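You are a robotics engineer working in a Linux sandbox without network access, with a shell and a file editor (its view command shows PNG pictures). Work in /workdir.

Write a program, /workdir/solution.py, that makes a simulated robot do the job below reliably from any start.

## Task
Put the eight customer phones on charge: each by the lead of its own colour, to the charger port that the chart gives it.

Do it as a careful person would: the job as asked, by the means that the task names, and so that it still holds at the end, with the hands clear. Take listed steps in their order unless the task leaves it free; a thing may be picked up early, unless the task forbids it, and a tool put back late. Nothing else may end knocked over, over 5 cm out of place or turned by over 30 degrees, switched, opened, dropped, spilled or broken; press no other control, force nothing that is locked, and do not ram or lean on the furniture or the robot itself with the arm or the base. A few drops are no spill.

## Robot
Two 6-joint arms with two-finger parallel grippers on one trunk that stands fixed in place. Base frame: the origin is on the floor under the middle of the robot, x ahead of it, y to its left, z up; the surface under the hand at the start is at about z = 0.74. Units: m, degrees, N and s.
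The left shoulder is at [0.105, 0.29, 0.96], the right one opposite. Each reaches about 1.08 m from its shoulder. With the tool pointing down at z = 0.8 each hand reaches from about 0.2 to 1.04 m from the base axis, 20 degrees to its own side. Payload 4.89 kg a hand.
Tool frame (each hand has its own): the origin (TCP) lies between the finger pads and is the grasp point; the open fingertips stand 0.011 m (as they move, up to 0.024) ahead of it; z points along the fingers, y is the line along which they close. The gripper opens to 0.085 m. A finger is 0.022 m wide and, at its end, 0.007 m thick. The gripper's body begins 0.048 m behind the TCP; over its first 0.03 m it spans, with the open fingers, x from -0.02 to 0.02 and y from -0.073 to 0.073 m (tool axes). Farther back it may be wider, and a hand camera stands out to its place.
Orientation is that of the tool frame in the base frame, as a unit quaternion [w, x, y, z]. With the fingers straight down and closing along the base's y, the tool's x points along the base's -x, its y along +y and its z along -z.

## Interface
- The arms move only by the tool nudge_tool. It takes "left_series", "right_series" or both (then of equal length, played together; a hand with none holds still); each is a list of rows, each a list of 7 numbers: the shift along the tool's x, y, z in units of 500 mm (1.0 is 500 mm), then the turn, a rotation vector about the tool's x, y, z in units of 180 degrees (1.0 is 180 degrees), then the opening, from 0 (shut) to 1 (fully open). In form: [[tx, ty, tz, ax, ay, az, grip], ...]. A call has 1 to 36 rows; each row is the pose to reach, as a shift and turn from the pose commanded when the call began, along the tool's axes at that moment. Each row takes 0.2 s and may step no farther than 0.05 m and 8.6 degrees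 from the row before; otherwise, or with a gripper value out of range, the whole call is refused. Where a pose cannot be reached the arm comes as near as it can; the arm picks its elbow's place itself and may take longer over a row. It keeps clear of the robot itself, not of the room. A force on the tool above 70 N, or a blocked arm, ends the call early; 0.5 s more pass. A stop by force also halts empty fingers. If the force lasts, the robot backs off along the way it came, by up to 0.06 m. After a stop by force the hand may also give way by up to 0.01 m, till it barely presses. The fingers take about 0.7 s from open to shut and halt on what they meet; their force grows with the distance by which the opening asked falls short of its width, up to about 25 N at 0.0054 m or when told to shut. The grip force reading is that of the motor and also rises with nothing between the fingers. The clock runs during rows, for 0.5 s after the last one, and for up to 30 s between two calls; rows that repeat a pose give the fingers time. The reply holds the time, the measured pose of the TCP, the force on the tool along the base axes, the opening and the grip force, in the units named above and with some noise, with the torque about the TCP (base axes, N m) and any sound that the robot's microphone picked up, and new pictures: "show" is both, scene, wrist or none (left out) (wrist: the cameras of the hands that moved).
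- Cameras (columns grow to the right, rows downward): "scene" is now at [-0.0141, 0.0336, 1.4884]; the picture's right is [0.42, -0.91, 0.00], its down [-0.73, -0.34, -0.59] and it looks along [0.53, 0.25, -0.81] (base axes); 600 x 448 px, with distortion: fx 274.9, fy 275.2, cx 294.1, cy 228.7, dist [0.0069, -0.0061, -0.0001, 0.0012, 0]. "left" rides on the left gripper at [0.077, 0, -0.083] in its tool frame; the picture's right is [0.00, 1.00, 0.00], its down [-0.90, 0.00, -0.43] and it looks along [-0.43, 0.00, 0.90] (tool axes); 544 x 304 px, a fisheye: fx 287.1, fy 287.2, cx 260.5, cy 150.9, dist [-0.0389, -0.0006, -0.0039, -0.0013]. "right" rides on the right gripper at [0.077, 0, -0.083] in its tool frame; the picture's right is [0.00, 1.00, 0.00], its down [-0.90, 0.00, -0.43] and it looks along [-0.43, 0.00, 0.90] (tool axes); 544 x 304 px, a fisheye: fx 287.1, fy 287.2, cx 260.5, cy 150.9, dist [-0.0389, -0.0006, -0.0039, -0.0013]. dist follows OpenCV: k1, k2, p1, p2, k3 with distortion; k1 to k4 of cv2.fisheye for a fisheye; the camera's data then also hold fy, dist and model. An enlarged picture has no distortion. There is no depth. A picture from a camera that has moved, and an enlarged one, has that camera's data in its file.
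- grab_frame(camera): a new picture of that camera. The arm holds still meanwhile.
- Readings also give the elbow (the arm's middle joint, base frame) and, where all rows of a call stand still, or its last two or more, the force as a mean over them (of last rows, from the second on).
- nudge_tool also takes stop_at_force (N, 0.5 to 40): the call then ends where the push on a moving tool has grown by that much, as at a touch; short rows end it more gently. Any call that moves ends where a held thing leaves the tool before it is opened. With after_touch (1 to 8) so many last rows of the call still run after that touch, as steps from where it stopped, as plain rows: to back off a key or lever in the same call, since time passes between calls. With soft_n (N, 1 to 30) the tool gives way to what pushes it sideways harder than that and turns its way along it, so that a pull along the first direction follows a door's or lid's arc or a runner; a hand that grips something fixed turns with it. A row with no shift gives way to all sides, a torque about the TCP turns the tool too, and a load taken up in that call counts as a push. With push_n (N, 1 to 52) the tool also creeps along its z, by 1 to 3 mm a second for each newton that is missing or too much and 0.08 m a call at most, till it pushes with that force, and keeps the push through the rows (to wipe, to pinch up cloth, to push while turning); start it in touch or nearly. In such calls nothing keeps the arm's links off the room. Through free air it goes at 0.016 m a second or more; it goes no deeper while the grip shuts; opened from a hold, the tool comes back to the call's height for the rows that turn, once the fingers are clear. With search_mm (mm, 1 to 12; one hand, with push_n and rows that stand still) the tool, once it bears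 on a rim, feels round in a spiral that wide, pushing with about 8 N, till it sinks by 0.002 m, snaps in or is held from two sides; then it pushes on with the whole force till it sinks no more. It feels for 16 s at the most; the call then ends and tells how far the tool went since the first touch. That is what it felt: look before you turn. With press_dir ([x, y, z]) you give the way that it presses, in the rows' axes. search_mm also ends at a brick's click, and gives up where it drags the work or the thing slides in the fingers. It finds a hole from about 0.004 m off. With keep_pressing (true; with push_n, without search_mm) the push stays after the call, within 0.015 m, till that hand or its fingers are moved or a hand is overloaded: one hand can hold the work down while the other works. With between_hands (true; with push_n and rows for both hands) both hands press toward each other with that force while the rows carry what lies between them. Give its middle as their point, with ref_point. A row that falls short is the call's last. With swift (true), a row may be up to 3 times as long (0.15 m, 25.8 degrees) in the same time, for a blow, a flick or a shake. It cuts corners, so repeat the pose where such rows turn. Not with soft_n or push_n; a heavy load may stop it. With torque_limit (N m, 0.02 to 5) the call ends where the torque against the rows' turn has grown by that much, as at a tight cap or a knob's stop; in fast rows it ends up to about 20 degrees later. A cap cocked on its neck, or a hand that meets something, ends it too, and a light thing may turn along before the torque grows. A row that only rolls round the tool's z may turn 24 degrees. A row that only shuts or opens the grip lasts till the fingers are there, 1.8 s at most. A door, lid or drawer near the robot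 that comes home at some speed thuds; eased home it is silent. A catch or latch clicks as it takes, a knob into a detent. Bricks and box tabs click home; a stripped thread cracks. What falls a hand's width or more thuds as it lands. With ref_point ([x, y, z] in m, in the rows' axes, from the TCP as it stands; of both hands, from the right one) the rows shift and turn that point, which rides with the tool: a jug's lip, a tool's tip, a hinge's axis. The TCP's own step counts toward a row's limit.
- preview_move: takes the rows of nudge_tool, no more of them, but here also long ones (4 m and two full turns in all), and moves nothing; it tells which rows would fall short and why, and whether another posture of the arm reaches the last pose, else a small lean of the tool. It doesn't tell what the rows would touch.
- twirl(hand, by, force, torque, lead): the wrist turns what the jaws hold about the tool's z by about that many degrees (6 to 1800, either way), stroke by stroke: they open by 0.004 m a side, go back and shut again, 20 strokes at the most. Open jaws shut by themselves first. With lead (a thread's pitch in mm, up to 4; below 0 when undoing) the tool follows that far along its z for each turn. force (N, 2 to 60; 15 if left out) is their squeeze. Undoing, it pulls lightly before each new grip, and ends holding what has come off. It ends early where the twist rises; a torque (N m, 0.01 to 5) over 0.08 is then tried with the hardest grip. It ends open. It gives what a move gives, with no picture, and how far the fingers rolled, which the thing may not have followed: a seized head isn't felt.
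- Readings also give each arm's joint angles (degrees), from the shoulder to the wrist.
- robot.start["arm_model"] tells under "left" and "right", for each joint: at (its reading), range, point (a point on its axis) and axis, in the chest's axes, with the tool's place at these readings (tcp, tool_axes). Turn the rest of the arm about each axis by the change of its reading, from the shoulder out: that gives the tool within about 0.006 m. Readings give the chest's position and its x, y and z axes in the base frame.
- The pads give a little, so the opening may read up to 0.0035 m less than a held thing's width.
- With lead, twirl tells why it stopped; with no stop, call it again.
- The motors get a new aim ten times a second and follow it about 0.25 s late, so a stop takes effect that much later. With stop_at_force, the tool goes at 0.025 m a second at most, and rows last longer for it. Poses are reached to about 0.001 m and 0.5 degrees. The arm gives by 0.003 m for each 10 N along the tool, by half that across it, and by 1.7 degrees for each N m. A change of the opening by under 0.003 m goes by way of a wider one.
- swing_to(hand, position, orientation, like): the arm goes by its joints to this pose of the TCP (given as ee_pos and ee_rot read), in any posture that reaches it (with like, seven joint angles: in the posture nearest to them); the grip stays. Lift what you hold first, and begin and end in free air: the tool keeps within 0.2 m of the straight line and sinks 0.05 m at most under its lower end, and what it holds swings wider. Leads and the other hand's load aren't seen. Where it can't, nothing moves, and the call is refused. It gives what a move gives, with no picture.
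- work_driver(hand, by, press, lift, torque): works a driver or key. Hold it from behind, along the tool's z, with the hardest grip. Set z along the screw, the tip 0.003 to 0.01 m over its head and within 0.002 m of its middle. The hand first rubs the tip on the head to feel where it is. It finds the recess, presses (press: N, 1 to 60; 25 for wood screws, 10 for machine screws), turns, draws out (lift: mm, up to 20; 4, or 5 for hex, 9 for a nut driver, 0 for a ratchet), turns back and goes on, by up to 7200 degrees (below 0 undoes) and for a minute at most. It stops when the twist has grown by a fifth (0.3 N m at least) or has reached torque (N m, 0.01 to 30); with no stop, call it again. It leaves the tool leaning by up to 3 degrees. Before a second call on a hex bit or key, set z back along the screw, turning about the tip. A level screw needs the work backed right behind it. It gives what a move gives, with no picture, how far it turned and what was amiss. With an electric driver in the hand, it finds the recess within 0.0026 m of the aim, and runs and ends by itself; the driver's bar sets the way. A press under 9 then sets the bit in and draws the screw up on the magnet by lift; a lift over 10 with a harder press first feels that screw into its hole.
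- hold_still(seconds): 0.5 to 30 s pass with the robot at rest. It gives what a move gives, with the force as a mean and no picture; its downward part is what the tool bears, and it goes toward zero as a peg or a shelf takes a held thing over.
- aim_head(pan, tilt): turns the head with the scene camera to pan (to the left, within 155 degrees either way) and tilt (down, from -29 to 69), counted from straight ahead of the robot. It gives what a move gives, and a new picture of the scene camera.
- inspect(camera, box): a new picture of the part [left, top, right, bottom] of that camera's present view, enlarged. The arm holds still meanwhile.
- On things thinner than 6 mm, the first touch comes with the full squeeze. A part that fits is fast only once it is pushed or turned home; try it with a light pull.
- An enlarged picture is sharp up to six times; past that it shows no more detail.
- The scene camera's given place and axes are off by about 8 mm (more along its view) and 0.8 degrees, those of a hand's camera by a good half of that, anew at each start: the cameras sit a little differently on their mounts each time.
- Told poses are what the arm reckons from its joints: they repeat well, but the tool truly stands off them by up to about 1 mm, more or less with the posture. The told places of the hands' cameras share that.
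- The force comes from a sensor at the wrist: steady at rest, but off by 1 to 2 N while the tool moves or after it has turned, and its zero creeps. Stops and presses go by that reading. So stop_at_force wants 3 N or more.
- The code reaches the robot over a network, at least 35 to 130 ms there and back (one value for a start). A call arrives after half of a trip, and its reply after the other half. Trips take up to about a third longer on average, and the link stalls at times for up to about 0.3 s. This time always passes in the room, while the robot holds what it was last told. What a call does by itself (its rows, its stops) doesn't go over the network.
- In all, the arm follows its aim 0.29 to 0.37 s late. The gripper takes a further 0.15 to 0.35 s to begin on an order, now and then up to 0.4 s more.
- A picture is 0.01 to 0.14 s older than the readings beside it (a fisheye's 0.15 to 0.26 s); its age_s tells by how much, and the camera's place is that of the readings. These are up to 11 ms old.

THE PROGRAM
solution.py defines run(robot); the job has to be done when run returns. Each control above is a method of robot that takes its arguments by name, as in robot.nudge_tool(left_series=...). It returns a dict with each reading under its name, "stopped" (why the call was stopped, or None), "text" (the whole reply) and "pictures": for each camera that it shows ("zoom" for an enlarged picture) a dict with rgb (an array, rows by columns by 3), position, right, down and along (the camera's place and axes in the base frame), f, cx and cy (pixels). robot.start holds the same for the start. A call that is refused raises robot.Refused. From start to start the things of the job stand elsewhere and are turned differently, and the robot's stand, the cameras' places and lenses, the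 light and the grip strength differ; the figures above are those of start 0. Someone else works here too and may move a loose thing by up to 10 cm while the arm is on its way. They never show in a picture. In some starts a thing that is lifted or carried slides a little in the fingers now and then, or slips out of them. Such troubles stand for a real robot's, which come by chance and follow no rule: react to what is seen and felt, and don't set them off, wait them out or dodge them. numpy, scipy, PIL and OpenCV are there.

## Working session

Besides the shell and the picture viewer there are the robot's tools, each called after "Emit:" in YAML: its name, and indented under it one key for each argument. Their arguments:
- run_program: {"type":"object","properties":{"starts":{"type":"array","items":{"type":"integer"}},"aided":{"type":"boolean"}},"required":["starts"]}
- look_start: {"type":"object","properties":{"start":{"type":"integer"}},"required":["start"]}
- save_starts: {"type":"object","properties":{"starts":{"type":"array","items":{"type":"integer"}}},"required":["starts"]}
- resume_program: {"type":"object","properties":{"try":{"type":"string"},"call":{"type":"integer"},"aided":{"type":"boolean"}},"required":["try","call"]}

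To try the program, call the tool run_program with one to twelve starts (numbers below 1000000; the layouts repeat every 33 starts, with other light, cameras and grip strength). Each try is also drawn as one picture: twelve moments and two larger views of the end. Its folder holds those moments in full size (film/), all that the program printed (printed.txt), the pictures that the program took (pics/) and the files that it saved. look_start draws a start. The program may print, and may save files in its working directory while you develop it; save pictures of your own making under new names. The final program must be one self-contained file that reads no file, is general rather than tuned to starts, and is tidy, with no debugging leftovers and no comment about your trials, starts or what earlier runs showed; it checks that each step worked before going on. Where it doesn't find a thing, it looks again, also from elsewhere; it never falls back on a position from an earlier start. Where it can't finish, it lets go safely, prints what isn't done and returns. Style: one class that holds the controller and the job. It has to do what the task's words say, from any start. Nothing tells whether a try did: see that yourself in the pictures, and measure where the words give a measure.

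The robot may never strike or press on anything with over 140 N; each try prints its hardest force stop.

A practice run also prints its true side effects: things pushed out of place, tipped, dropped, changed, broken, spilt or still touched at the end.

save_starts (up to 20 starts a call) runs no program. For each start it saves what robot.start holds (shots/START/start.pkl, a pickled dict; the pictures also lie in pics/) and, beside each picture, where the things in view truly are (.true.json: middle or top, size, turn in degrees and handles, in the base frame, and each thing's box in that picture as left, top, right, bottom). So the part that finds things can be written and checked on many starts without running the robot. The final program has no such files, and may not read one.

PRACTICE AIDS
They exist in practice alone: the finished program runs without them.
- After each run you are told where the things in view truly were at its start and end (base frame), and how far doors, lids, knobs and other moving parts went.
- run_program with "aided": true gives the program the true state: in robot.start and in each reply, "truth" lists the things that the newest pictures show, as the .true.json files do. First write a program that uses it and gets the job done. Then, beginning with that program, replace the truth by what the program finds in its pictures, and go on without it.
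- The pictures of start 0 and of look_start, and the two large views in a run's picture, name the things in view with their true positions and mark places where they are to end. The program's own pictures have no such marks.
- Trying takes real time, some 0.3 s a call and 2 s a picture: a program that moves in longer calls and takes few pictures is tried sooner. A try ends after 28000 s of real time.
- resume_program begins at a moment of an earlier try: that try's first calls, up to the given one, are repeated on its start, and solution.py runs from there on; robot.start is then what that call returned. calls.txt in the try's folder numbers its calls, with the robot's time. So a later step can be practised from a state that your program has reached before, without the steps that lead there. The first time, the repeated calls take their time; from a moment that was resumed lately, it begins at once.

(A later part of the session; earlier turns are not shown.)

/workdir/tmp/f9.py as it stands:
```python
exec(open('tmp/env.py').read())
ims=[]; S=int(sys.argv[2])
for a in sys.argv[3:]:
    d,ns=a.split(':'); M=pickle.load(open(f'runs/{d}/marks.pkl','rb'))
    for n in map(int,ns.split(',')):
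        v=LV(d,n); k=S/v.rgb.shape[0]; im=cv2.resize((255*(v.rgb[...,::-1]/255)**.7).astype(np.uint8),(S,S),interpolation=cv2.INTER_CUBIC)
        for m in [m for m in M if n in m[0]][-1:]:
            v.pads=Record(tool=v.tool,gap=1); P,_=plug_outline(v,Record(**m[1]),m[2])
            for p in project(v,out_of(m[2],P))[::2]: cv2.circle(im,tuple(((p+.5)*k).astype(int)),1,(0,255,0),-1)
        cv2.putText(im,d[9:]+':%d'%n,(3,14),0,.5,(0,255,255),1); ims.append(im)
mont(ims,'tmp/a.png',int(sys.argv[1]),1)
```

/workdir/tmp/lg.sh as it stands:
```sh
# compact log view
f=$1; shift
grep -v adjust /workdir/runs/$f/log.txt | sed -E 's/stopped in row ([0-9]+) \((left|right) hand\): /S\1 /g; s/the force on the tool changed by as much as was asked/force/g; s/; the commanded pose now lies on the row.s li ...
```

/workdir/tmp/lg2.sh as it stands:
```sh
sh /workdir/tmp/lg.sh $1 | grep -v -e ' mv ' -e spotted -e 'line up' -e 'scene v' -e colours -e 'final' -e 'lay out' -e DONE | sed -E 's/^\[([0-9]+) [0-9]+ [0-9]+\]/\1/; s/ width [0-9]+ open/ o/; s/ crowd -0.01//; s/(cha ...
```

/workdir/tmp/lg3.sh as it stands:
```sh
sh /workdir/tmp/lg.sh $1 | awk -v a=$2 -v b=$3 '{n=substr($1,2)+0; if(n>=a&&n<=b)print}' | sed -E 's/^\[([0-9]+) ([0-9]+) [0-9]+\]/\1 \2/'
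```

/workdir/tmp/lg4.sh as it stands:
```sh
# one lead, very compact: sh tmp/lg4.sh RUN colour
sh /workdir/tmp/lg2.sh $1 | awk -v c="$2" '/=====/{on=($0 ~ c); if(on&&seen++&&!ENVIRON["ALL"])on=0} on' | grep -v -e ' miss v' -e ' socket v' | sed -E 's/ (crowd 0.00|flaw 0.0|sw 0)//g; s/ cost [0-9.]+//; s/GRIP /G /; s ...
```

```bash
cd /workdir; sed -n 521,1020p src/e_main.py
```

```text
            grip = self.choose_grip(end, plug, views[-3:])
            if grip and grip.hand == self.hand:
                distance, angle = apart(hovering(grip.tool), hover)
                if distance < 0.02 and angle < 20:
                    return grip if grip.crowd < 0.12 else None
        return None

    def line_up_on_cable(self, end, view, trace):
        """Hovers at a free stretch of the lead's cable, which may be double. Gives the grip, or None."""
        cable = Record(name="cable", colour=end.colour, label=end.label, shape=CABLE, other=end)
        options = []
        for rank, stretch in enumerate(straight_stretches(trace, self.random)):
            grip = len(options) < 10 and self.choose_grip(cable, stretch, [view])
            if grip and grip.crowd < 0.2:
                options.append((grip.cost - 200 * grip.opening + rank / 10, grip))
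        if not options:
            return None
        grip = min(options, key=lambda option: option[0])[1]
        grip.width += CABLE.width
        self.use(grip.hand)
        self.attempt = grip.tool
        self.travel(hovering(grip.tool), opening=grip.opening)
        return grip

    def rider_on(self, end, view, before):
        """A loose lead that has come along with this one, and so may be hooked on it."""
        own = trace_lead(view, end.label)
        for other in self.ends[::2]:
            trace = trace_lead(view, other.label)
            if len(own) and len(trace) and not (other.seated or other.other.seated):
                gap = cKDTree(own).query(trace)[0].min()
                new = np.mean(self.clutter(trace, end.label, before) == 0) > 0.6
                if gap < 4 * MM if other.label in self.riders else gap < 0.06 and new:
                    self.riders.add(other.label)
                    other.near, other.laid = trace.mean(0), None
                    return other
        return None

    def find_grip(self, end):
        """Hovers at the plug, or else at the lead's other plug or its cable. None if it can't.

        A lead that is hooked on this one has to be taken away first.
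        """
        earlier = self.sightings_of(end, self.surveys) if end.near is None else []
        if end.laid is not None:
            earlier, end.laid = [(end, end.laid)], None
        for which, plug in earlier:
            if grip := self.line_up(which, plug):
                return grip
        tried, before = [], self.surveys
        for view, trace in self.search(end):
            if end.other.seated and (rider := self.rider_on(end, view, before)):
                return self.find_grip(rider)
            sightings = self.sightings_of(end, [view])
            if (sightings or len(trace)) and all(which is not end for which, _ in sightings):
                sightings = self.sightings_of(end, [view, *self.look_past_glare(end, view)])
            for which, plug in sightings:
                if all(which is not other or apart(plug, old)[0] > 0.01 for other, old in tried):
                    tried.append((which, plug))
                    if grip := self.line_up(which, plug):
                        return grip
            if len(trace) and (grip := self.line_up_on_cable(end, view, trace)):
                return grip
        return None

    def holding(self):
        shape = self.held.end.shape
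        return (max(shape.thick - 2.5 * MM, 0.8 * MM) < self.width()
                < max(shape.width, self.held.width) + 1.8 * MM)

    def close_on(self, grip):
        self.held = grip
        self.set_fingers(0.0)
        if not self.holding():
            raise RuntimeError("the fingers did not close on it")

    def pick(self, grip):
        """Goes down from hovering and takes hold; for a cable, right down to the desk."""
        self.glide(shifted(grip.tool, 0.016 * UP), opening=grip.opening)
        before = self.force()
        self.glide(grip.tool, grip.tool, step=0.007)
        if (self.force()[2] - before[2] > (6 if grip.direct else 11)
                or apart(self.tool(), grip.tool)[0] > 4 * MM):
            raise RuntimeError("the fingers did not get down beside it")
        if grip.end.name == "cable":
            self.glide(shifted(grip.tool, -5 * MM * UP), step=MM, stop_at_force=3)
        self.close_on(grip)
        grip.held = squeezed(grip.end.shape, grip.held, self.width())
        grip.direct = grip.direct and self.seat_costs(self.hand, grip.end, grip.held, grip.width).min() < 20

    def over_socket(self):
        """The tool's pose, moved up or down till the held plug's tip just clears the socket."""
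        end, tool = self.held.end, self.tool()
        height = end.socket[2] + end.shape.tip[-1, 0] + 1.5 * MM
        return shifted(tool, (height - (tool @ self.held.held)[2, 3]) * UP)

    def lean(self, start, way):
        """Moves the held plug a little to the side, and tells whether something stopped it."""
        return self.glide(start, shifted(start, 0.009 * way), step=0.0016, stop_at_force=4.5)

    def draw_out(self):
        """Lifts the held plug out of its socket. A phone is leant so that its slot holds it back."""
        over = self.over_socket()
        if self.held.end.name == "phone":
            for start, way in ((self.tool(), LEFT), (over, -LEFT)):
                self.lean(start, way)
                leant = shifted(self.tool(), 1.5 * MM * way)
                self.glide(leant, shifted(leant, 0.013 * UP), step=0.003)
        self.glide(shifted(over, 0.012 * UP), step=0.004)

    def unplug(self, end):
        """Draws a seated plug out with the grip that put it in."""
        grip = end.seated
        self.use(grip.hand)
        self.travel(backed_off(grip.tool), opening=grip.width + 0.006)
        self.glide(grip.tool, grip.tool, step=0.01)
        self.close_on(grip)
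        self.draw_out()
        if not self.pops:
            self.glide(grip.tool, step=0.003, stop_at_force=10)
            raise RuntimeError(f"its plug did not come out of the {end.name}")
        self.pops, end.seated, grip.direct = 0, None, False
        self.glide(shifted(grip.tool, [-0.08, 0, 0.05] if end.name == "charger" else 0.06 * UP))

    # ------------------------------------------------------------ carrying and laying out

    def carry(self, stops, goal):
        """Brings the held plug by these places to the goal, lifting a loose lead clear first."""
        if self.tool()[2, 3] < 0.05:
            self.glide(hovering(self.tool()), step=0.02)
        here, loose = self.tool()[:3, 3], not self.held.end.other.seated
        ways = [stops, [here + 0.04 * UP, *stops], [stop + 0.02 * UP for stop in stops]]
        if loose:
            ways, extra = [], 0.16 * (self.held.end.label in self.riders)
            for height, wide in product((0.42 + extra, 0.35 + extra, 0.27), (0.24, 0.19)):
                way = [(min(here[0], 0.24), here[1])]
                if here[0] > -0.04:
                    side = np.copysign(wide, here[1])
                    way += [(min(here[0], 0.2), side), (-0.1, side)]
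                way = [np.append(place, height) for place in (*way, stops[0][:2])]
                ways.append([here - 0.05 * self.tool()[:3, 2], *way, *stops])
        self.travel(goal, ways, step=0.035, ranked=loose)
        if not self.holding():
            raise RuntimeError("it slipped out of the fingers")

    def overpass(self, end):
        """Places by which a lead's loose end rises to its socket, with the cable kept in front."""
        across = end.socket[1] - 0.012
        stops = [np.array([-0.11, (across + end.other.socket[1]) / 2, 0.2]),
                 np.array([-0.01, across, 0.25])]
        return stops if end.name == "phone" else stops[:1]

    def lying_places(self, count=2500):
        """Random ways to put the held plug down, the best first: costs, plug and tool poses.

        A plug that its cable rolls the awkward way lies flatter if the cable curves to the right.
        A dangling end has to touch down well away from the desk's edge.
        """
        grip, end, draw = self.held, self.held.end, self.random.uniform
        shape, tied = end.shape, end.other.seated
        flat = grip.skew if shape.width == shape.thick else 180 * round(grip.skew / 180)
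        places, yaw = draw((-0.25, -0.34, 0), (-0.08, 0.28, 0), (count, 3)), draw(0, 360, count)
        costs = np.zeros(count)
        if tied:
            bearing, curl = draw(125, 240, count), draw(-25, 15) - 55 * (20 < grip.skew - flat < 68)
            places = end.other.socket * [1, 1, 0] + (0.215 - abs(curl) / 2500) * turned(bearing)[:, :, 0]
            yaw = bearing + curl
            costs += 3 * (abs(bearing[:, None] - end.bearings) < 12).sum(1)
        rolled = (skew_of(grip.held) - grip.skew + 90) % 180 - 90
        bank = (grip.skew + rolled - flat) * self.random.choice([0, 0, 0.33, 0.67, 1], count)
        plugs = pose(places + breadth(shape, bank + 90)[:, None] / 2 * UP, turned(yaw, 0, flat + bank))
        tools = plugs @ np.linalg.inv(grip.held)
        lowest = carried(tools, finger_corners(grip.width + 0.01))[..., 2].min(1)
        tools = shifted(tools, np.maximum(1.2 * MM - lowest, 0)[:, None] * UP)
        if end.name == "cable":
            plugs = pose(places, turned(yaw + 90))
        if not tied:
            outward = -0.16 - carried(plugs, np.array([[-0.28, 0, 0]]))[:, 0, 0]
            costs += (50 if end.name == "charger" else 200) * np.maximum(outward, 0)
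        strip = grid(np.linspace(-0.08 if tied else -0.33, 0.02, 16), (-0.02, 0, 0.02), [0])
        cover = self.clutter(carried(plugs, strip), end.label).mean(1)
        room = self.room(self.hand, np.array([tools, hovering(tools)]), grip.width + 0.014, True)[0].min(0)
        costs += 20 * cover + self.effort(self.hand, tools) + abs(bank) / 12
        return [(costs[k], plugs[k], tools[k]) for k in np.argsort(costs) if room[k] > 0]

    def outcomes(self, plug):
        """Where the plug that is wanted next may come to rest, if the held one is put down so.

        A lead that is plugged in at its other end keeps its new bearing, but springs back in shape.
        """
        grip, end = self.held, self.held.end
        if not end.other.seated:
            return [plug if end.name == "charger" else plug @ pose([-0.32, 0, 0], turned(180))]
        foot, old = end.other.socket * [1, 1, 0], grip.tool @ grip.held
        bearing = bearing_of(plug[:3, 3] - foot)
        return [*(pose(foot, turned(bearing)) @ pose([0.185, 0, 5 * MM], turned([-25, 15], 0, grip.skew))),
                pose(foot, turned(bearing - bearing_of(old[:3, 3] - foot))) @ shifted(old, -foot)]

    def lay_out(self):
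        """Puts the held lead down before the charger, where it can be gripped better."""
        grip, end, tied = self.held, self.held.end, self.held.end.other.seated
        wanted = end if tied or end.name == "charger" else end.other
        if tied and not grip.direct:
            end.bearings.append(bearing_of((grip.tool @ grip.held)[:3, 3] - end.other.socket))
        options = []
        for cost, plug, tool in self.lying_places()[::15 if tied else 3][:40]:
            after = [self.choose_grip(wanted, lying, swivels=[0]) for lying in self.outcomes(plug)]
            options.append((cost + np.mean([next_grip.cost if next_grip else 20 for next_grip in after]),
                            plug, tool))
            if len(options) > 10 and min(option[0] for option in options) < cost + 2.5:
                break
        if not options:
            raise RuntimeError("there is no room to lay it out")
        _, plug, tool = min(options, key=lambda option: option[0])
        if tied:
            end.bearings.append(bearing_of(plug[:3, 3] - end.other.socket))
        near, stops = (plug + 2 * self.outcomes(plug)[0])[:3, 3] / 3, [tool[:3, 3] + 0.03 * UP]
        if not tied:
            stops.insert(0, stops[0] + 0.3 * UP - 0.27 * plug[:3, 0])
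        elif self.tool()[0, 3] > 0 and self.tool()[2, 3] > 0.1:
            stops = self.overpass(end)[::-1] + stops
        self.carry(stops, shifted(tool, 0.01 * UP))
        self.glide(tool, step=0.005)
        self.release(0.014, hovering(tool))
        wanted.near, wanted.laid = near, plug if end.name == "charger" else None

    def release(self, gap, away):
        self.set_fingers(self.held.width + gap)
        self.held = None
        self.glide(away, step=0.02)

    def withdraw(self):
        """Backs the open hand away wrist first, so that no cable stays hooked over it."""
        swings = twist(self.random.normal(0, 0.35, (400, 6)) * np.repeat([0, 1], 3))
        frames = self.tool() @ swings @ pose([0, 0, -0.08])
        room, tangle = self.room(self.hand, frames, self.width())
        costs = self.effort(self.hand, frames) + 30 * tangle + tightness(room - 0.01)
        with suppress(*self.troubles):
            self.travel(frames[costs.argmin()], [[]] if np.isfinite(costs.min()) else [])

    # ------------------------------------------------------------ plugging in

    def landing(self, end):
        """The way from the port to a bare place where the loose end can be taken up again."""
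        options, tied = [], Record(**{**vars(end.other), "other": Record(seated=True)})
        for bearing in range(140, 231, 10):
            plug = pose(end.socket * [1, 1, 0] + 5 * MM * UP, turned(bearing)) @ pose([0.2, 0, 0])
            spots = out_of(plug, grid(np.linspace(-0.06, 0.05, 8), np.linspace(-0.04, 0.04, 5), [0]))
            grip = self.choose_grip(tied, plug, swivels=[0])
            options.append((10 * self.clutter(spots, end.label).mean() + abs(bearing - 190) / 40
                            + (grip.cost if grip else 20) / 3, bearing))
        return turned(min(options)[1])[:, 0]

    def check_hold(self):
        """Measures again how the plug sits in the fingers."""
        if not self.holding():
            raise RuntimeError("it slipped out of the fingers")
        tool, grip, shape = self.tool(), self.held, self.held.end.shape
        grip.held = squeezed(shape, grip.held, self.width())
        guess = tool @ grip.held
        view = self.look(out_of(guess, [-shape.length / 2, 0, 0]), 0.028)
        view.frame = tool @ HAND_CAMERA @ self.mount[self.hand]
        view.pads = Record(tool=tool, gap=self.width())
        rolled = shape.width > shape.thick and abs(grip.held[1, 2]) > 0.07
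        across = 1 - 0.6 * abs(grip.held[1, 1:3])
        spread = np.array([1.5 * MM, *0.5 * MM * across, 0.12 if rolled else 0.04, *0.04 * across[::-1]])
        steps = np.diag([2.5 * MM, 2 * MM, 2 * MM, 0.2, 0.09, 0.09])[[3] * int(rolled) + [0, 1, 2, 4, 5]]
        changes = [0 * spread] + [way * step for far in (1, 2) for step in steps for way in (far, -far)]
        best = 0.0
        for k, change in enumerate(changes):
            plug, share = fit_plug([view], shape, about_middle(guess, shape, change), spread)
            share -= 0.04 * change.any()
            if share > max(best, 0.7):
                grip.held = np.linalg.inv(tool) @ plug
            best = max(best, share)
            if best > 0.85 and k >= 2 * rolled:
                break
        if best < 0.6:
            raise RuntimeError("it has shifted in the fingers")

    def best_seat(self):
        """The handiest way round for the held plug, and the tool's pose over the socket."""
        grip, end = self.held, self.held.end
        before, home = self.approach(end, grip.held)
        costs = (self.seat_costs(self.hand, end, grip.held, grip.width)
                 + 0.4 * self.effort(self.hand, home))
        if np.isinf(costs.min()) or into(grip.held, finger_corners(self.width()))[:, 0].max() > MM:
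            raise RuntimeError("it has shifted in the fingers")
        return end.seats[costs.argmin()], before[costs.argmin()]

    def sticks(self):
        """Lifts the held plug off the socket, unless the phone comes along: then it goes back.

        A lifted phone is felt by its slot, which stops the plug on both sides.
        """
        pressed, over = self.tool(), self.over_socket()
        self.glide(over, step=0.004)
        if self.held.end.name == "phone" and self.lean(over, -LEFT) and self.lean(over, LEFT):
            self.glide(over, pressed, step=0.0016, stop_at_force=8)
            return True
        self.glide(over, shifted(over, 0.012 * UP), step=0.004)
        return False

    def push_home(self, seat):
        """Feels for the socket with the held plug, pushes it in and tells whether it is home.

        A phone rocks with a tip that is dragged across it, so that way it is tapped first.
        A plug that has gone in only partly is gripped higher up and pushed again.
        """
        end, held = self.held.end, self.held.held
        tip, home = end.shape.tip[-1, 0], seat @ np.linalg.inv(held)
        above = shifted(home, (tip + 2.5 * MM) * UP)

        def depth():
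            return tip + seat[2, 3] - (self.tool() @ held)[2, 3]

        def snapped():
            return "snap" in self.reading["text"] and depth() > MM

        def press(*way, force):
            self.glide(*way, shifted(way[-1], -(tip + 0.01) * UP), step=0.0016, stop_at_force=force)
            return snapped()

        def press_on():
            return depth() > (1 if end.name == "phone" else 2.5) * MM and press(self.tool(), force=27)

        self.glide(shifted(home, (tip - depth()) * UP), above, above, step=0.015)
        aim = shifted(above, (above - self.tool())[:3, 3] * [0.8, 0.8, 0]
                      + 0.5 * MM * unit(home[:3, 2] * [1, 1, 0]))
        for across in (0, 1.8 * MM, -1.8 * MM) if end.name == "phone" else [0]:
            start = shifted(aim, across * LEFT)
            if press(self.over_socket(), start, start, force=18 if end.name == "phone" else 8):
                return True
            if not self.reading["stopped"]:
                break
            if press_on():
                return True
        else:
            start = shifted(aim, -1.5 * MM * UP)
            self.glide(self.over_socket(), aim, start, step=0.004)
            self.play([start] * 3, push_n=18, search_mm=4, press_dir=(-home[2, :3]).tolist())
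            if snapped() or press_on():
                return True
        if not self.sticks():
            return False
        self.set_fingers(self.width() + 4 * MM)
        self.glide(shifted(self.tool(), 4 * MM * UP))
        self.close_on(self.held)
        return press(self.tool(), force=27) or self.sticks()

    def clear_socket(self, seat, before):
        """Brushes cables off the socket with the plug's tip, then looks whether a phone has moved."""
        end = self.held.end
        over = shifted(seat @ np.linalg.inv(self.held.held), (end.shape.tip[-1, 0] + 1.5 * MM) * UP)
        strokes = shifted(over, [(0.016, 0, 0), (-0.016, 0, 0)])
        strokes = strokes[self.room(self.hand, strokes, self.width())[0] > -2 * MM]
        self.glide(over, *strokes, over, step=0.005, stop_at_force=8)
        self.glide(before, before, step=0.015)
        if end.name == "phone":
            place = spot_socket(self.look(end.socket, 0.025), end.socket, end.shape)
            if place is not None:
                end.seats[:, :3, 3] = place

    def insert(self):
        """Carries the held plug to its socket, plugs it in and lets go."""
        grip, end = self.held, self.held.end
        if end.other.seated:
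            stops = self.overpass(end)
        else:
            outward, foot = self.landing(end), end.socket * [1, 1, 0]
            end.other.near = foot + 0.19 * outward
            stops = [foot + 0.28 * outward + 0.3 * UP, foot + 0.2 * outward + 0.165 * UP]
        self.carry(stops, self.best_seat()[1])
        for along in (0, 1.3 * MM, -1.3 * MM):
            if self.pops:
                raise RuntimeError("a plug was heard to come out")
            self.check_hold()
            seat, before = self.best_seat()
            if apart(before, self.tool())[1] > 20:
                self.travel(before, [[]])
            if self.push_home(shifted(seat, [along, 0, 0])):
                end.seated, grip.tool = grip, self.tool()
                self.release(0.007, backed_off(grip.tool))
                self.withdraw()
                return
            self.clear_socket(seat, before)
        raise RuntimeError("its plug did not go into the socket")

    # ------------------------------------------------------------ the job

    def check_plugs(self):
        """Looks at the seated plugs from a few sides, and strikes off those that are not there."""
        for end in self.ends:
            end.seen = 0.0 if end.seated else 1.0
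        views = 0
        for bearing in (35, -35, 55, -55, 20, -20):
            doubtful = [end for end in self.ends if end.seen < 0.75]
            if not doubtful or views > 2:
                break
            cost, frame = self.viewpoint(
                self.hand, np.mean([end.socket for end in doubtful], 0),
                self.sights(42, 58, (bearing - 8, bearing + 8)), 0.38, (0.1, 0.3))
            if np.isfinite(cost):
                self.travel(frame, opening=FULL_OPENING)
                view, views = None, views + 1
                for end in doubtful:
                    if view is None or not in_picture(view, project(view, end.socket), 80):
                        view = self.look_at_desk(end.socket - [0, 0.04, 0], 0.13)
                    end.seen = max(end.seen, standing_share(view, end))
        for end in sorted(self.ends, key=lambda end: end.seen):
            if views > 1 and end.seen < (0.75 if self.pops > 0 else 0.1):
                print(f"The {end.colour} lead has come out of the {end.name}.")
                end.seated, end.near, self.pops = None, end.socket, self.pops - 1
        self.pops = 0

    def connect(self, pair):
        """Plugs one lead into the charger and then into its phone."""
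        for _ in range(14):
            try:
                if self.pops:
                    self.check_plugs()
                end = next((end for end in pair if not end.seated), None)
                if end is None:
                    return
                if grip := self.find_grip(end):
                    self.pick(grip)
                elif end.other.seated:
                    self.unplug(end.other)
                else:
                    print(f"The {end.colour} lead was not found where it can be gripped.")
                    return
                if self.held.direct and self.held.end is end:
                    self.insert()
                else:
                    self.lay_out()
            except self.troubles as trouble:
                print(f"The {pair[0].colour} lead: {trouble}.")
                self.failed.append(self.attempt)
                for either in pair:
                    either.near = self.tool()[:3, 3]
                self.recover()

    def recover(self):
        """Puts down what the fingers still hold and gets them clear."""
        for _ in range(3):
            if self.held and self.width() > 0.8 * MM and self.tool()[2, 3] > 0.04:
                if not getattr(self.held.end, "seated", None):
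                    with suppress(*self.troubles):
                        self.lay_out()
        with suppress(*self.troubles):
            if self.held:
                self.release(0.008, hovering(self.tool()))
            elif self.tool()[2, 3] < 0.1:
                self.glide(hovering(self.tool()))
            else:
                self.withdraw()

    def prepare(self):
        """Finds the station and reads the job. The left hand can do it alone if it must."""
        self.calibrated = []
        self.find_station()
        for self.hand in HANDS[::-1]:
            self.park()
        self.read_job()
        with suppress(*self.troubles):
            self.use("right")
            self.calibrate()
        self.use("left")
        self.calibrate()
        self.survey(SEARCH_SPOTS[2])

    def done(self):
        return self.ends and all(end.seated for end in self.ends) and not self.pops

    def run(self):
        for _ in range(6):
            try:
                if "left" not in self.calibrated:
                    self.prepare()
                for end in self.ends[::2]:
                    self.connect((end, end.other))
                self.check_plugs()
                self.park()
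            except self.troubles as trouble:
                print(f"Trouble: {trouble}.")
                self.recover()
                continue
            if self.done():
                print("All eight phones are on charge.")
                return
        undone = [f"the {end.colour} lead to the {end.name}" for end in self.ends if not end.seated]
        print("Not done:", ", ".join(undone) or ("the last check" if self.ends else "all leads"))


def run(robot):
    PhoneCharger(robot).run()
```

```bash
cd /workdir; cat src/z_dev.py
```

```text
import pickle, time, functools, traceback, zlib
np.set_printoptions(suppress=True, linewidth=200)
SAVE = True; LIMIT = 1e9
def E(F): return '(%.1f %.1f %.1f | %.0f %.0f %.0f)' % (*F[:3, 3] * 1000, *(Rotation.from_matrix(F[:3, :3] @ turned(0, 0.001)).as_euler('ZYX', degrees=True)))
def D(A, B): G = np.linalg.inv(A) @ B; return '(%.1f %.1f %.1f | %.1f %.1f %.1f)' % (*G[:3, 3] * 1000, *np.degrees(Rotation.from_matrix(G[:3, :3]).as_rotvec()))
class Counted:
    def __init__(s, r): s.r, s.n = r, 0
    def __getattr__(s, k):
        a = getattr(s.r, k)
        if k in ('start', 'Refused'): return a
        def f(**kw): s.n += 1; return a(**kw)
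        return f
class Dev(PhoneCharger):
    def __init__(s, robot):
        global JOB; JOB = s; s.t0 = time.time(); s.npic = 0; s.notes = []
        super().__init__(Counted(robot))
    def log(s, *a): print('[%d %.0f %.0f]' % (s.robot.n, s.reading['clock'], time.time() - s.t0), *a, flush=True, file=open('log.txt', 'a') if SAVE else None)
    def play(s, frames, opening=None, **o):
        if s.reading['clock'] > LIMIT: raise TimeoutError
        r = super().play(frames, opening, **o)
        extra = [l for l in s.reading['text'].split('\n') if l and not l.startswith(('left_', 'right_', 'clock', 'chest', 'head p', 'left joints', 'right joints'))]
        s.log('  mv', s.hand[0], len(frames), E(s.tool() @ pose(rot=FINGERS_DOWN)), 'err', ((s.tool() - frames[-1])[:3, 3] * 1000).round(1), 'F', s.force(), 'w %.1f' % (s.width() * 1000), *(extra or [r or '']))
        return r
    def look(s, *a, **k):
        v = super().look(*a, **k); s.npic += 1; v.n = s.npic; v.tool = s.tool(); v.width = s.width(); s.keep(v); return v
    def look_at_desk(s, *a, **k):
        v = super().look_at_desk(*a, **k); s.keep(v); return v
    def keep(s, v):
        if SAVE: open('v%03d.pkz' % v.n, 'wb').write(zlib.compress(pickle.dumps(dict(vars(v), rgb=v.rgb.astype(np.uint8))), 1))
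    def survey(s, *a, **k):
        v = super().survey(*a, **k); s.log('survey', a[0].round(2), v and v.n); return v
    def calibrate(s):
        super().calibrate(); s.log('calibrated', s.hand, D(np.eye(4), s.station[s.hand]), D(np.eye(4), s.mount[s.hand]))
    def note(s, k, end): s.notes.append('%s:%s' % (k, end.colour[:2] + end.name[:2]))
    def told_grip(s, g): s.log('GRIP', g and '%s %s direct %d slope %d side %d width %.0f open %.0f crowd %.2f flaw %.1f skew %.0f sw %d cost %.1f' % (g.end.name, g.hand, g.direct, g.slope, g.side, g.width * 1000, g.opening * 1000, g.crowd, g.flaw, g.skew, g.swivel, g.cost)); return g
    def line_up(s, end, plug): s.log('line up', end.colour, end.name, E(plug)); return s.told_grip(super().line_up(end, plug))
    def line_up_on_cable(s, end, *a): s.note('CABLE', end); return s.told_grip(super().line_up_on_cable(end, *a))
    def connect(s, pair):
        s.log('=====', pair[0].colour); super().connect(pair); s.log('DONE' if pair[1].seated else 'FAILED', pair[0].colour); after_lead(s, pair)
    def lay_out(s): s.log('lay out'); s.held.end.name == 'charger' or s.note('lay', s.held.end); return super().lay_out()
    def rider_on(s, *a):
        r = super().rider_on(*a)
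        if r: s.log('RIDER', r.colour); s.note('RIDER', r)
        return r
    def sticks(s):
        r = super().sticks()
        if r: s.log('STICKS'); s.note('STICKS', s.held.end)
        return r
    def unplug(s, end): s.log('UNPLUG'); s.note('UNPLUG', end); return super().unplug(end)
    def landing(s, end): r = super().landing(end); s.log('landing %.0f' % (np.degrees(np.arctan2(r[1], r[0])) % 360)); return r
    def push_home(s, seat):
        n = s.robot.n; r = super().push_home(seat); s.log('PUSH', r, 'calls', s.robot.n - n, D(seat, s.tool() @ s.held.held))
        if not r: s.note('MISS', s.held.end)
        return r
    def check_hold(s):
        old = s.held.held; FITS.clear()
        try: super().check_hold()
        finally:
            if FITS: s.log('hold v%d' % s.npic, D(old, s.held.held), '%.2f %.2f n%d' % (FITS[0], max(FITS), len(FITS))); mark([s.npic], s.held.end.shape, s.tool() @ s.held.held)
    def check_plugs(s):
        s.log('CHECK pops', s.pops); super().check_plugs(); s.log('seen', *['%.2f' % e.seen for e in s.ends], 'v%d' % s.npic)
    def clear_socket(s, *a):
        v = s.look(s.held.end.socket, 0.035); s.log('miss v%d' % v.n); super().clear_socket(*a)
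    def recover(s): m = traceback.format_exc().split('\n')[-2]; s.log('TROUBLE', m if 'RuntimeError' in m else traceback.format_exc()); s.notes.append('T:' + '_'.join(m.split()[1:5])); return super().recover()
    def release(s, *a): s.held.end.name == 'phone' and not s.held.end.seated and s.log('RELEASE', E(s.tool() @ s.held.held)); return super().release(*a)
def after_lead(job, pair): pass
FITS = []; MARKS = []
def mark(ns, shape, F):
    MARKS.append((ns, vars(shape), F))
    if SAVE: pickle.dump(MARKS, open('marks.pkl', 'wb'))
def spy(name, show):
    f = globals()[name]
    def g(*a, **k): r = f(*a, **k); show(r, *a); return r
    globals()[name] = g
spy('fit_plug', lambda r, *a: FITS.append(r[1]))
spy('measure_plug', lambda r, vs, l, sh, *a: (JOB.log('measured', [v.n for v in vs], E(r[0]), '%.2f' % r[1]), mark([v.n for v in vs], sh, r[0])))
spy('spot_plugs', lambda r, v, l, sh, *a: r and JOB.log(' spotted v%d w%.0f' % (v.n, sh.width * 1000), *['%.2f%s' % (q, E(F)) for q, F in r]))
spy('spot_socket', lambda r, v, p, *a: JOB.log('socket v%d' % v.n, None if r is None else ((r - p) * 1000).round(1)))
spy('adjust', lambda r, si, *a: JOB.log(' adjust', [len(x[1]) for x in si], '%.2f' % r[2], D(np.eye(4), r[0]), D(np.eye(4), r[1])))
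spy('name_colours', lambda r, *a: JOB.log('colours', *r[0], '%.2f' % r[1]))
def run(robot):
    job = Dev(robot)
    try: main(job)
    except Exception: job.log(traceback.format_exc()); job.notes.append('CRASH')
    m = ('END seated', sum(bool(e.seated) for e in job.ends), 'pics', job.npic, 'real %.0f' % (time.time() - job.t0), *job.notes); job.log(*m); SAVE and print(*m)
def main(job): job.run()
```

```bash
cd /workdir; awk 'length > 100 {print FILENAME": "FNR": "$0}' src/[a-y]_*.py; cat tmp/ed.py
```

```text
src/b_vis.py: 125:     for row, col in zip(*np.nonzero((dots == cv2.dilate(dots, kernel)) & (dots > 12) & (green > 8))):
src/b_vis.py: 163:         score += np.linalg.norm((steps * in_picture(view, lines, 5)[..., None]).mean(1), axis=1) ** 0.5
src/b_vis.py: 180:             *(3 * miss(view, HAND_CAMERA @ mount, tip[None], pixel) for view, tip, pixel in fingers),
src/c_plug.py: 15:         rows += [(0, shade * (fringe * light(colour.rgb) + (1 - fringe) * wood)) for shade in (0.6, 1)]
src/c_plug.py: 101:         free = np.array([all(cv2.pointPolygonTest(pixels[k][hulls[k]], tuple(p), True) < -0.4 * per_mm
src/c_plug.py: 104:             free &= abs(into(view.pads.tool, out_of(frame, spots))[:, 1]) < view.pads.gap / 2 - 1.2 * MM
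src/c_plug.py: 179:     mask = cv2.morphologyEx((view.labels == label).astype(np.uint8), cv2.MORPH_OPEN, np.ones((2, 2)))
src/c_plug.py: 238:             weights.append(np.minimum(strength / 4, 1) * in_picture(view, pixels, reach * per_mm + 3))
src/c_plug.py: 284:     points = end.socket + MM * grid(np.linspace(-2.5, 2.5, 5), np.linspace(*heights, 8)) @ [across, UP]
src/e_main.py: 44:         """Takes the working hand through these poses, one a row. Tells why it stopped, if it did."""
src/e_main.py: 144:         count = int(max(apart(start, goal)[0] / 0.011, np.linalg.norm(ends[1] - ends[0]) / 0.03)) + 2
src/e_main.py: 159:         layers = [start[None], *(pose(p, turns.reshape(-1, 3, 3)) for p in places[1:-1]), goal[None]]
src/e_main.py: 204:             ways += [[stop] for stop in (middle, start[:3, 3], *self.random.normal(middle, 0.07, (3, 3)))]
src/e_main.py: 209:                 cost, legs = min((cost, legs), self.route(start, stops, goal, wide), key=lambda r: r[0])
src/e_main.py: 248:         reply = self.call("inspect", camera=camera, box=np.append(corner, corner + 2 * half).tolist())
src/e_main.py: 284:         return turned(self.random.uniform(*bearing, 200), -self.random.uniform(least, most, 200)) @ -UP
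src/e_main.py: 299:         self.surveys = [view] + [old for old in self.surveys if np.linalg.norm(old.spot - spot) > 0.04]
src/e_main.py: 342:         """Fixes the station and the working hand's camera, by the charger's lamps and the fingers."""
src/e_main.py: 383:             names, mismatch = name_colours(self.look(points.mean(0), radius, "scene"), points, 0.025)
src/e_main.py: 405:         """The two likeliest poses of this plug or, if that is loose too, of the lead's other one."""
src/e_main.py: 414:                         and apart(plug, other)[0] < 0.012 for rival, other in spotted[which.other.name])
src/e_main.py: 416:                         found.append((likeness - 0.3 * doubtful - 0.15 * (which is not end), which, plug))
src/e_main.py: 420:         """Yields new pictures of where the lead may lie; with the places it covers, if it is central."""
src/e_main.py: 443:         """A slanting picture of a lead, if one can be had: from above a plug may shine like the wood."""
src/e_main.py: 476:                 room, tangle = self.room(hand, np.array([tools, hovering(tools)]), width + 0.014, True)
src/e_main.py: 489:                             best = Record(**vars(grip), cost=cost + 40 * crowd, crowd=crowd, end=end,
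src/e_main.py: 529:         """Hovers at a free stretch of the lead's cable, which may be double. Gives the grip, or None."""
src/e_main.py: 609:         grip.direct = grip.direct and self.seat_costs(self.hand, grip.end, grip.held, grip.width).min() < 20
src/e_main.py: 622:         """Lifts the held plug out of its socket. A phone is leant so that its slot holds it back."""
src/e_main.py: 686:             places = end.other.socket * [1, 1, 0] + (0.215 - abs(curl) / 2500) * turned(bearing)[:, :, 0]
src/e_main.py: 691:         plugs = pose(places + breadth(shape, bank + 90)[:, None] / 2 * UP, turned(yaw, 0, flat + bank))
src/e_main.py: 702:         room = self.room(self.hand, np.array([tools, hovering(tools)]), grip.width + 0.014, True)[0].min(0)
src/e_main.py: 716:         return [*(pose(foot, turned(bearing)) @ pose([0.185, 0, 5 * MM], turned([-25, 15], 0, grip.skew))),
src/e_main.py: 728:             options.append((cost + np.mean([next_grip.cost if next_grip else 20 for next_grip in after]),
src/e_main.py: 768:             spots = out_of(plug, grid(np.linspace(-0.06, 0.05, 8), np.linspace(-0.04, 0.04, 5), [0]))
src/e_main.py: 786:         spread = np.array([1.5 * MM, *0.5 * MM * across, 0.12 if rolled else 0.04, *0.04 * across[::-1]])
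src/e_main.py: 787:         steps = np.diag([2.5 * MM, 2 * MM, 2 * MM, 0.2, 0.09, 0.09])[[3] * int(rolled) + [0, 1, 2, 4, 5]]
src/e_main.py: 788:         changes = [0 * spread] + [way * step for far in (1, 2) for step in steps for way in (far, -far)]
src/e_main.py: 845:             return depth() > (1 if end.name == "phone" else 2.5) * MM and press(self.tool(), force=27)
src/e_main.py: 872:         """Brushes cables off the socket with the plug's tip, then looks whether a phone has moved."""
import re
def sub(f, a, b, count=1):
    p='/workdir/src/'+f+'.py'; s=open(p).read()
    assert s.count(a)>=1, ('missing', a[:60]); assert count!=1 or s.count(a)==1, ('many', a[:60])
    open(p,'w').write(s.replace(a,b))
def fn(f, name, new):
    """replace a def (method or function) by name; new may be ''"""
    p='/workdir/src/'+f+'.py'; L=open(p).read().split('\n')
    idx=[i for i,l in enumerate(L) if re.match(r'( {4})?def %s\('%name,l)]; assert len(idx)==1,(name,idx)
    i=idx[0]; ind=len(L[i])-len(L[i].lstrip()); k=i+1
    while k<len(L) and (not L[k].strip() or len(L[k])-len(L[k].lstrip())>ind): k+=1
    if new:
        while not L[k-1].strip(): k-=1
    L[i:k]=new.strip('\n').split('\n') if new else []
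    open(p,'w').write('\n'.join(L))
```

```bash
cd /workdir; sh tmp/lg4.sh 023_start272 white | cut -c1-200 | head -120
```

```text
241 ===== white
245 m72 (-130 -79 3.9 | 94 0 -1) .90 ; G d1 s42 x1 flaw .6 k-1
252 hv73 .95 ; T3(2.6) ; sv [-.19 -.11] 74
264 m76 (-168 -98 5.1 | 178 0 -44) .94 ; G d1 s50 x1 flaw .3 k-44
270 hv77 .82 ; F7(-19)
282 hv80 .62
282 TROUBLE it has shifted in the fingers
284 RELEASE (-105 -257 17 | -131 0 0) ; sv [-.1 -.24] 81
293 m83 (-172 -140 5.9 | -92 -0 61) .98 ; G d1 s35 x1 flaw 3.2 k61
299 hv84 .72 ; F7(-20)
311 hv87 .65 ; F5(-20)
321 hv90 .73 ; F5(-20)
330 TROUBLE its plug did not go into the socket
332 RELEASE (-183 -71 16 | 99 0 17) ; sv [-.18 -.07] 93
341 m95 (-167 -69 4.7 | -117 0 -43) .97 ; G d1 s50 x1 flaw .7 k-43
347 hv96 .82 ; T2(-3.1)
```

```bash
cd /workdir; python tmp/f9.py 3 420 023_start272:77,80,84,87,90,96; sh tmp/lg3.sh 023_start272 268 350 | cut -c1-190 | head -110
```

```text
268 500 mv l 3 (-123.3 -99.9 69.3 | -2 40 -0) err [-0.1 0.2 0.6] F [2. 0.5 0.4] w 10.7 
269 505 mv l 20 (87.8 -40.5 215.1 | 46 -50 0) err [ 0. -0.1 -0.1] F [ 1.1 0.3 -1.1] w 10.7 
270 505 hold v77 (0.2 -0.1 0.1 | -4.2 -1.0 -1.2) 0.80 0.82 n25
271 507 mv l 5 (94.6 -30.9 178.4 | 43 -52 -0) err [ 0. 0. -0.1] F [ 1.2 -0.5 -0.2] w 10.7 
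272 510 mv l 14 (94.8 -31.1 174.3 | 43 -52 -0) err [-0.2 -0.5 12.5] F [-1.4 0.1 1.7] w 10.7 S13 force
273 513 mv l 12 (93.6 -32.3 168.6 | 43 -53 -1) err [-1.2 -1.2 10.9] F [-5.8 -0.5 21.4] w 10.7 
274 520 mv l 28 (95.6 -29.4 169.8 | 43 -52 -1) err [ 0.6 -0.6 8. ] F [ 0.1 -0.6 15.6] w 10.7 
275 521 mv l 4 (96.3 -29.2 177.5 | 42 -51 -0) err [0.7 0.2 0.1] F [ 0.4 -0.5 -0.2] w 10.7 
276 523 mv l 7 (95.1 -38.4 176.6 | 43 -52 -1) err [-0.5 0. -0.8] F [-0.5 0.9 0. ] w 10.7 
277 525 mv l 7 (95.4 -29.6 188.5 | 43 -52 -1) err [-0.2 -0.2 -0.9] F [-0.5 0.4 -0.6] w 10.7 
277 525 PUSH False calls 7 (-19.3 1.1 -1.1 | 0.3 -0.2 0.5)
278 525 miss v78
279 529 mv l 18 (94.6 -30.5 178.3 | 42 -51 0) err [0. 0.4 0.8] F [ 0.4 -0.1 0.1] w 10.7 
280 531 mv l 4 (86.0 -38.6 215.4 | 42 -51 0) err [0.3 0.4 0.6] F [ 0.9 -0.2 0.5] w 10.7 
281 531 socket v79 [1.2 0.7 0. ]
282 531 hold v80 (-0.0 -0.0 0.0 | -0.0 0.0 0.0) 0.40 0.62 n25
282 531 TROUBLE RuntimeError: it has shifted in the fingers
282 531 lay out
283 541 mv l 23 (-102.0 -227.3 42.3 | 19 25 -55) err [-0.8 1.3 0.9] F [ 0.3 -0.4 3.1] w 10.7 
284 543 mv l 3 (-101.4 -229.1 31.2 | 19 25 -55) err [-0.2 -0.5 -0.2] F [-0.1 -0.5 3.5] w 10.7 
284 543 RELEASE (-105.8 -257.9 17.2 | -131 0 0)
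285 544 mv l 1 (-101.4 -229.1 31.2 | 19 25 -55) err [-0.2 -0.5 -0.2] F [-0.6 -0.6 3.2] w 24.8 
286 545 mv l 3 (-102.2 -201.5 65.8 | 19 25 -55) err [ 0.2 -0.1 -0.4] F [ 0.1 -0.2 2. ] w 24.8 
287 546 mv l 2 (-103.9 -174.2 100.5 | 19 25 -55) err [-0.6 0.1 -0.1] F [ 0.1 -0.1 2.1] w 24.8 
288 549 mv l 10 (-71.7 -217.8 302.1 | 44 12 -6) err [ 0.7 -0.2 -0.2] F [1.1 0. 1.5] w 85.3 
289 549 survey [-0.1 -0.24 0. ] 81
289 549 spotted v81 w13 0.98(-172.8 -140.6 5.0 | -92 0 90) 0.57(-175.9 -108.1 5.0 | 103 -0 90) 0.61(-169.2 -87.3 5.0 | 86 0 90)
289 549 line up white phone (-172.8 -140.6 5.0 | -92 0 90)
290 552 mv l 12 (-261.2 -77.3 71.0 | 88 43 9) err [-1.2 -0.4 0.5] F [2.3 0.4 3.1] w 32.8 
292 554 mv l 5 (-171.0 -90.2 62.9 | 88 48 0) err [-0. 0.3 -0.8] F [1.4 0.2 2.7] w 22.9 
293 554 measured [82, 83] (-172.8 -140.6 5.9 | -92 -0 61) 0.98
293 554 GRIP phone left direct 1 slope 35 side 1 width 11 open 25 crowd 0.00 flaw 3.2 skew 61 sw 0 cost 7.7
294 557 mv l 2 (-171.6 -113.5 39.3 | 88 55 -0) err [0.1 0. 0.4] F [1.6 0.4 3.7] w 24.8 
295 558 mv l 4 (-171.5 -113.4 22.7 | 88 55 -0) err [ 0.2 0.1 -0.2] F [1.7 0.3 3.8] w 24.8 
296 560 mv l 1 (-171.5 -113.3 23.1 | 88 55 -0) err [0.2 0.2 0.2] F [0.8 0.2 5.3] w 10.7 
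297 561 mv l 3 (-169.9 -86.7 59.6 | 88 55 -0) err [0.7 0.4 0.2] F [0.6 0.5 3.2] w 10.7 
298 566 mv l 25 (87.4 0.8 216.9 | -37 -35 -0) err [-0.6 -0.4 -0.2] F [-1.9 -0.6 1.5] w 10.7 
299 566 hold v84 (0.0 -0.0 0.0 | -0.0 0.0 0.0) 0.66 0.72 n25
300 569 mv l 5 (97.0 -6.8 181.0 | -37 -35 -0) err [-0.6 -0.8 0.2] F [-1.2 0.2 0.6] w 10.7 
301 572 mv l 15 (98.8 -5.4 174.3 | -37 -36 0) err [ 0.4 0.3 10.2] F [ 0.3 -0.2 0.3] w 10.7 S15 force
302 576 mv l 12 (98.4 -5.5 170.6 | -37 -36 1) err [-0.4 -0.1 12.9] F [-1.9 -0.7 23.7] w 10.7 
303 582 mv l 28 (98.3 -3.4 171.2 | -37 -35 0) err [-0.1 0.5 7.1] F [-0.9 -0.4 12.6] w 10.7 
304 583 mv l 4 (98.1 -3.4 180.2 | -37 -34 -0) err [-0.2 0. 0.4] F [-0.4 -0.5 -1.2] w 10.7 
305 585 mv l 7 (98.0 -12.0 179.7 | -37 -35 0) err [-0.3 0.4 -0.1] F [ 0.8 0.8 -0.1] w 10.7 
306 587 mv l 7 (98.3 -3.2 192.5 | -37 -35 0) err [0. 0.2 0.7] F [0.9 0.7 0.7] w 10.7 
306 587 PUSH False calls 7 (-20.9 -0.8 2.9 | 0.0 -0.1 -0.2)
307 587 miss v85
308 592 mv l 18 (97.1 -5.9 180.0 | -37 -35 0) err [-0.5 0.1 0.2] F [0.6 0. 0.4] w 10.7 
309 593 mv l 4 (87.7 1.4 217.5 | -37 -35 0) err [-0.3 0.2 0.4] F [ 0.1 0.4 -0.4] w 10.7 
310 593 socket v86 [ 0.5 -0.9 0. ]
311 593 hold v87 (0.0 -0.0 0.0 | -0.0 0.0 0.0) 0.46 0.65 n25
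312 596 mv l 5 (97.8 -7.4 180.7 | -37 -35 0) err [-0.4 0.1 -0.1] F [0.2 0.7 0.5] w 10.7 
313 599 mv l 14 (98.9 -7.5 171.0 | -37 -36 0) err [0. 0.5 6.9] F [-2.2 -1.1 13.8] w 10.7 
314 600 mv l 4 (98.7 -7.3 179.5 | -37 -35 1) err [-0.2 0.2 -0.1] F [-0.3 -0.1 -1.4] w 10.7 
315 603 mv l 7 (98.4 -16.5 179.9 | -37 -35 1) err [-0.5 0. 0.3] F [ 0.4 -0.5 0.6] w 10.7 
316 605 mv l 7 (98.7 -7.2 191.9 | -37 -35 1) err [-0.2 0.3 0.3] F [-0.7 -0.4 0.1] w 10.7 
316 605 PUSH False calls 5 (-20.4 -0.9 0.4 | -0.1 -0.2 -0.7)
317 605 miss v88
318 609 mv l 18 (95.8 -7.6 180.0 | -37 -35 0) err [-1.1 -0.1 0.2] F [ 0.2 0.7 -0.2] w 10.7 
319 610 mv l 4 (87.3 -0.2 217.4 | -37 -35 0) err [0. 0.1 0.3] F [ 0.3 0. -0.6] w 10.7 
320 610 socket v89 [ 0.8 -1. 0. ]
321 610 hold v90 (0.0 -0.0 0.0 | -0.0 0.0 0.0) 0.42 0.73 n25
322 613 mv l 5 (95.3 -7.9 180.4 | -37 -35 0) err [-0.6 -0.2 -0.4] F [0. 0. 0.9] w 10.7 
323 616 mv l 15 (96.7 -7.4 170.7 | -37 -36 0) err [-0.1 0.4 6.6] F [-1.3 -0.4 12.1] w 10.7 
324 618 mv l 4 (96.7 -7.5 179.7 | -37 -35 0) err [-0. -0.1 0.1] F [ 0.3 -0.8 -0.7] w 10.7 
325 620 mv l 7 (96.4 -16.3 179.5 | -37 -36 1) err [-0.3 0.1 -0.1] F [-0.4 1.6 0.4] w 10.7 
326 622 mv l 7 (96.3 -7.0 191.7 | -37 -35 1) err [-0.4 0.4 0.1] F [ 0.1 0.3 -0.2] w 10.7 
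326 622 PUSH False calls 5 (-20.2 -0.7 0.7 | 0.1 -0.1 -0.6)
327 622 miss v91
328 626 mv l 18 (96.6 -7.5 180.0 | -37 -35 0) err [-0.6 0.2 0.2] F [-0.5 1. 0.3] w 10.7 
329 628 mv l 4 (86.9 -0.3 217.4 | -37 -35 0) err [-0.7 0.2 0.3] F [-0.1 0.8 0.1] w 10.7 
330 628 socket v92 [ 1.3 -1.3 0. ]
330 628 TROUBLE RuntimeError: its plug did not go into the socket
330 628 lay out
331 639 mv l 22 (-188.6 -99.4 38.7 | -41 42 51) err [-0.1 0.5 -1.1] F [ 1. 1.3 -0.8] w 10.7 
332 640 mv l 2 (-188.5 -99.4 30.4 | -41 42 51) err [0. 0.5 0.6] F [ 1.7 1.3 -0.3] w 10.7 
332 640 RELEASE (-183.0 -71.1 16.4 | 99 0 17)
333 641 mv l 1 (-188.5 -99.4 30.4 | -41 42 51) err [0. 0.5 0.6] F [1.1 1.4 0.2] w 24.8 
334 642 mv l 3 (-195.7 -127.2 63.6 | -41 42 51) err [-0.9 0.2 0.9] F [ 1.2 1.1 -0.8] w 24.4 
335 643 mv l 2 (-201.5 -154.2 96.3 | -41 41 51) err [ 0.6 0.5 -0.3] F [ 1.4 1.4 -1.5] w 24.4 
336 646 mv l 9 (-180.1 -118.3 299.1 | -52 16 17) err [-0.1 -1.2 -0.1] F [ 0. 0.6 -0.3] w 85.3 
337 646 survey [-0.18 -0.07 0. ] 93
337 646 spotted v93 w13 0.96(-166.9 -69.7 5.0 | -118 0 0) 0.63(-149.3 -22.3 5.0 | 77 0 90) 0.57(23.4 -169.7 5.0 | 171 0 90)
337 646 line up white phone (-166.9 -69.7 5.0 | -118 0 0)
338 651 mv l 21 (-211.8 8.9 76.5 | 52 32 1) err [-0.4 -1.1 0.2] F [1.7 0.4 2.2] w 37.6 
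340 653 mv l 5 (-145.9 -28.8 68.1 | 62 40 -0) err [-0.2 0.4 0.1] F [1.7 1.4 2.4] w 27.5 
341 653 measured [94, 95] (-167.2 -69.8 4.7 | -117 0 -43) 0.97
341 653 GRIP phone left direct 1 slope 50 side 1 width 11 open 25 crowd 0.00 flaw 0.7 skew -43 sw 0 cost 2.2
342 656 mv l 2 (-156.6 -47.3 41.2 | 63 40 -0) err [-0.8 0.2 -0.3] F [1.7 0.7 2.2] w 25.6 
343 657 mv l 4 (-155.1 -46.7 25.5 | 63 40 -0) err [ 0.7 0.8 -0. ] F [1.8 1.2 2. ] w 25.6 
344 659 mv l 1 (-154.8 -48.0 25.6 | 63 40 -0) err [ 0.3 -1.3 0.1] F [2.1 1.2 2.1] w 10.7 
345 660 mv l 3 (-145.8 -29.4 68.8 | 63 40 -0) err [-0.3 0.4 0.6] F [ 2.6 -0.1 0.9] w 10.7 
346 665 mv l 21 (88.5 -41.0 215.0 | 46 -50 0) err [-0.4 0.9 -0.2] F [0.8 0.8 0.3] w 10.7 
347 665 hold v96 (-0.3 0.3 -0.0 | -3.7 0.1 0.9) 0.82 0.82 n25
348 667 mv l 5 (96.7 -32.6 178.6 | 42 -49 1) err [ 0.3 -0.3 -0.2] F [1.1 1.1 0.4] w 10.7 
349 670 mv l 14 (96.5 -31.8 172.7 | 42 -50 1) err [ 0.1 -0.1 10.6] F [-0.9 -0.4 -2.6] w 10.7 heard: snap S14 force
349 670 PUSH True calls 2 (-3.1 0.2 -0.6 | -0.1 0.1 0.2)
350 672 mv l 1 (96.6 -31.9 174.4 | 42 -50 1) err [ 0.1 -0.1 1.7] F [-0.5 -0.9 -0.6] w 18.1 
```

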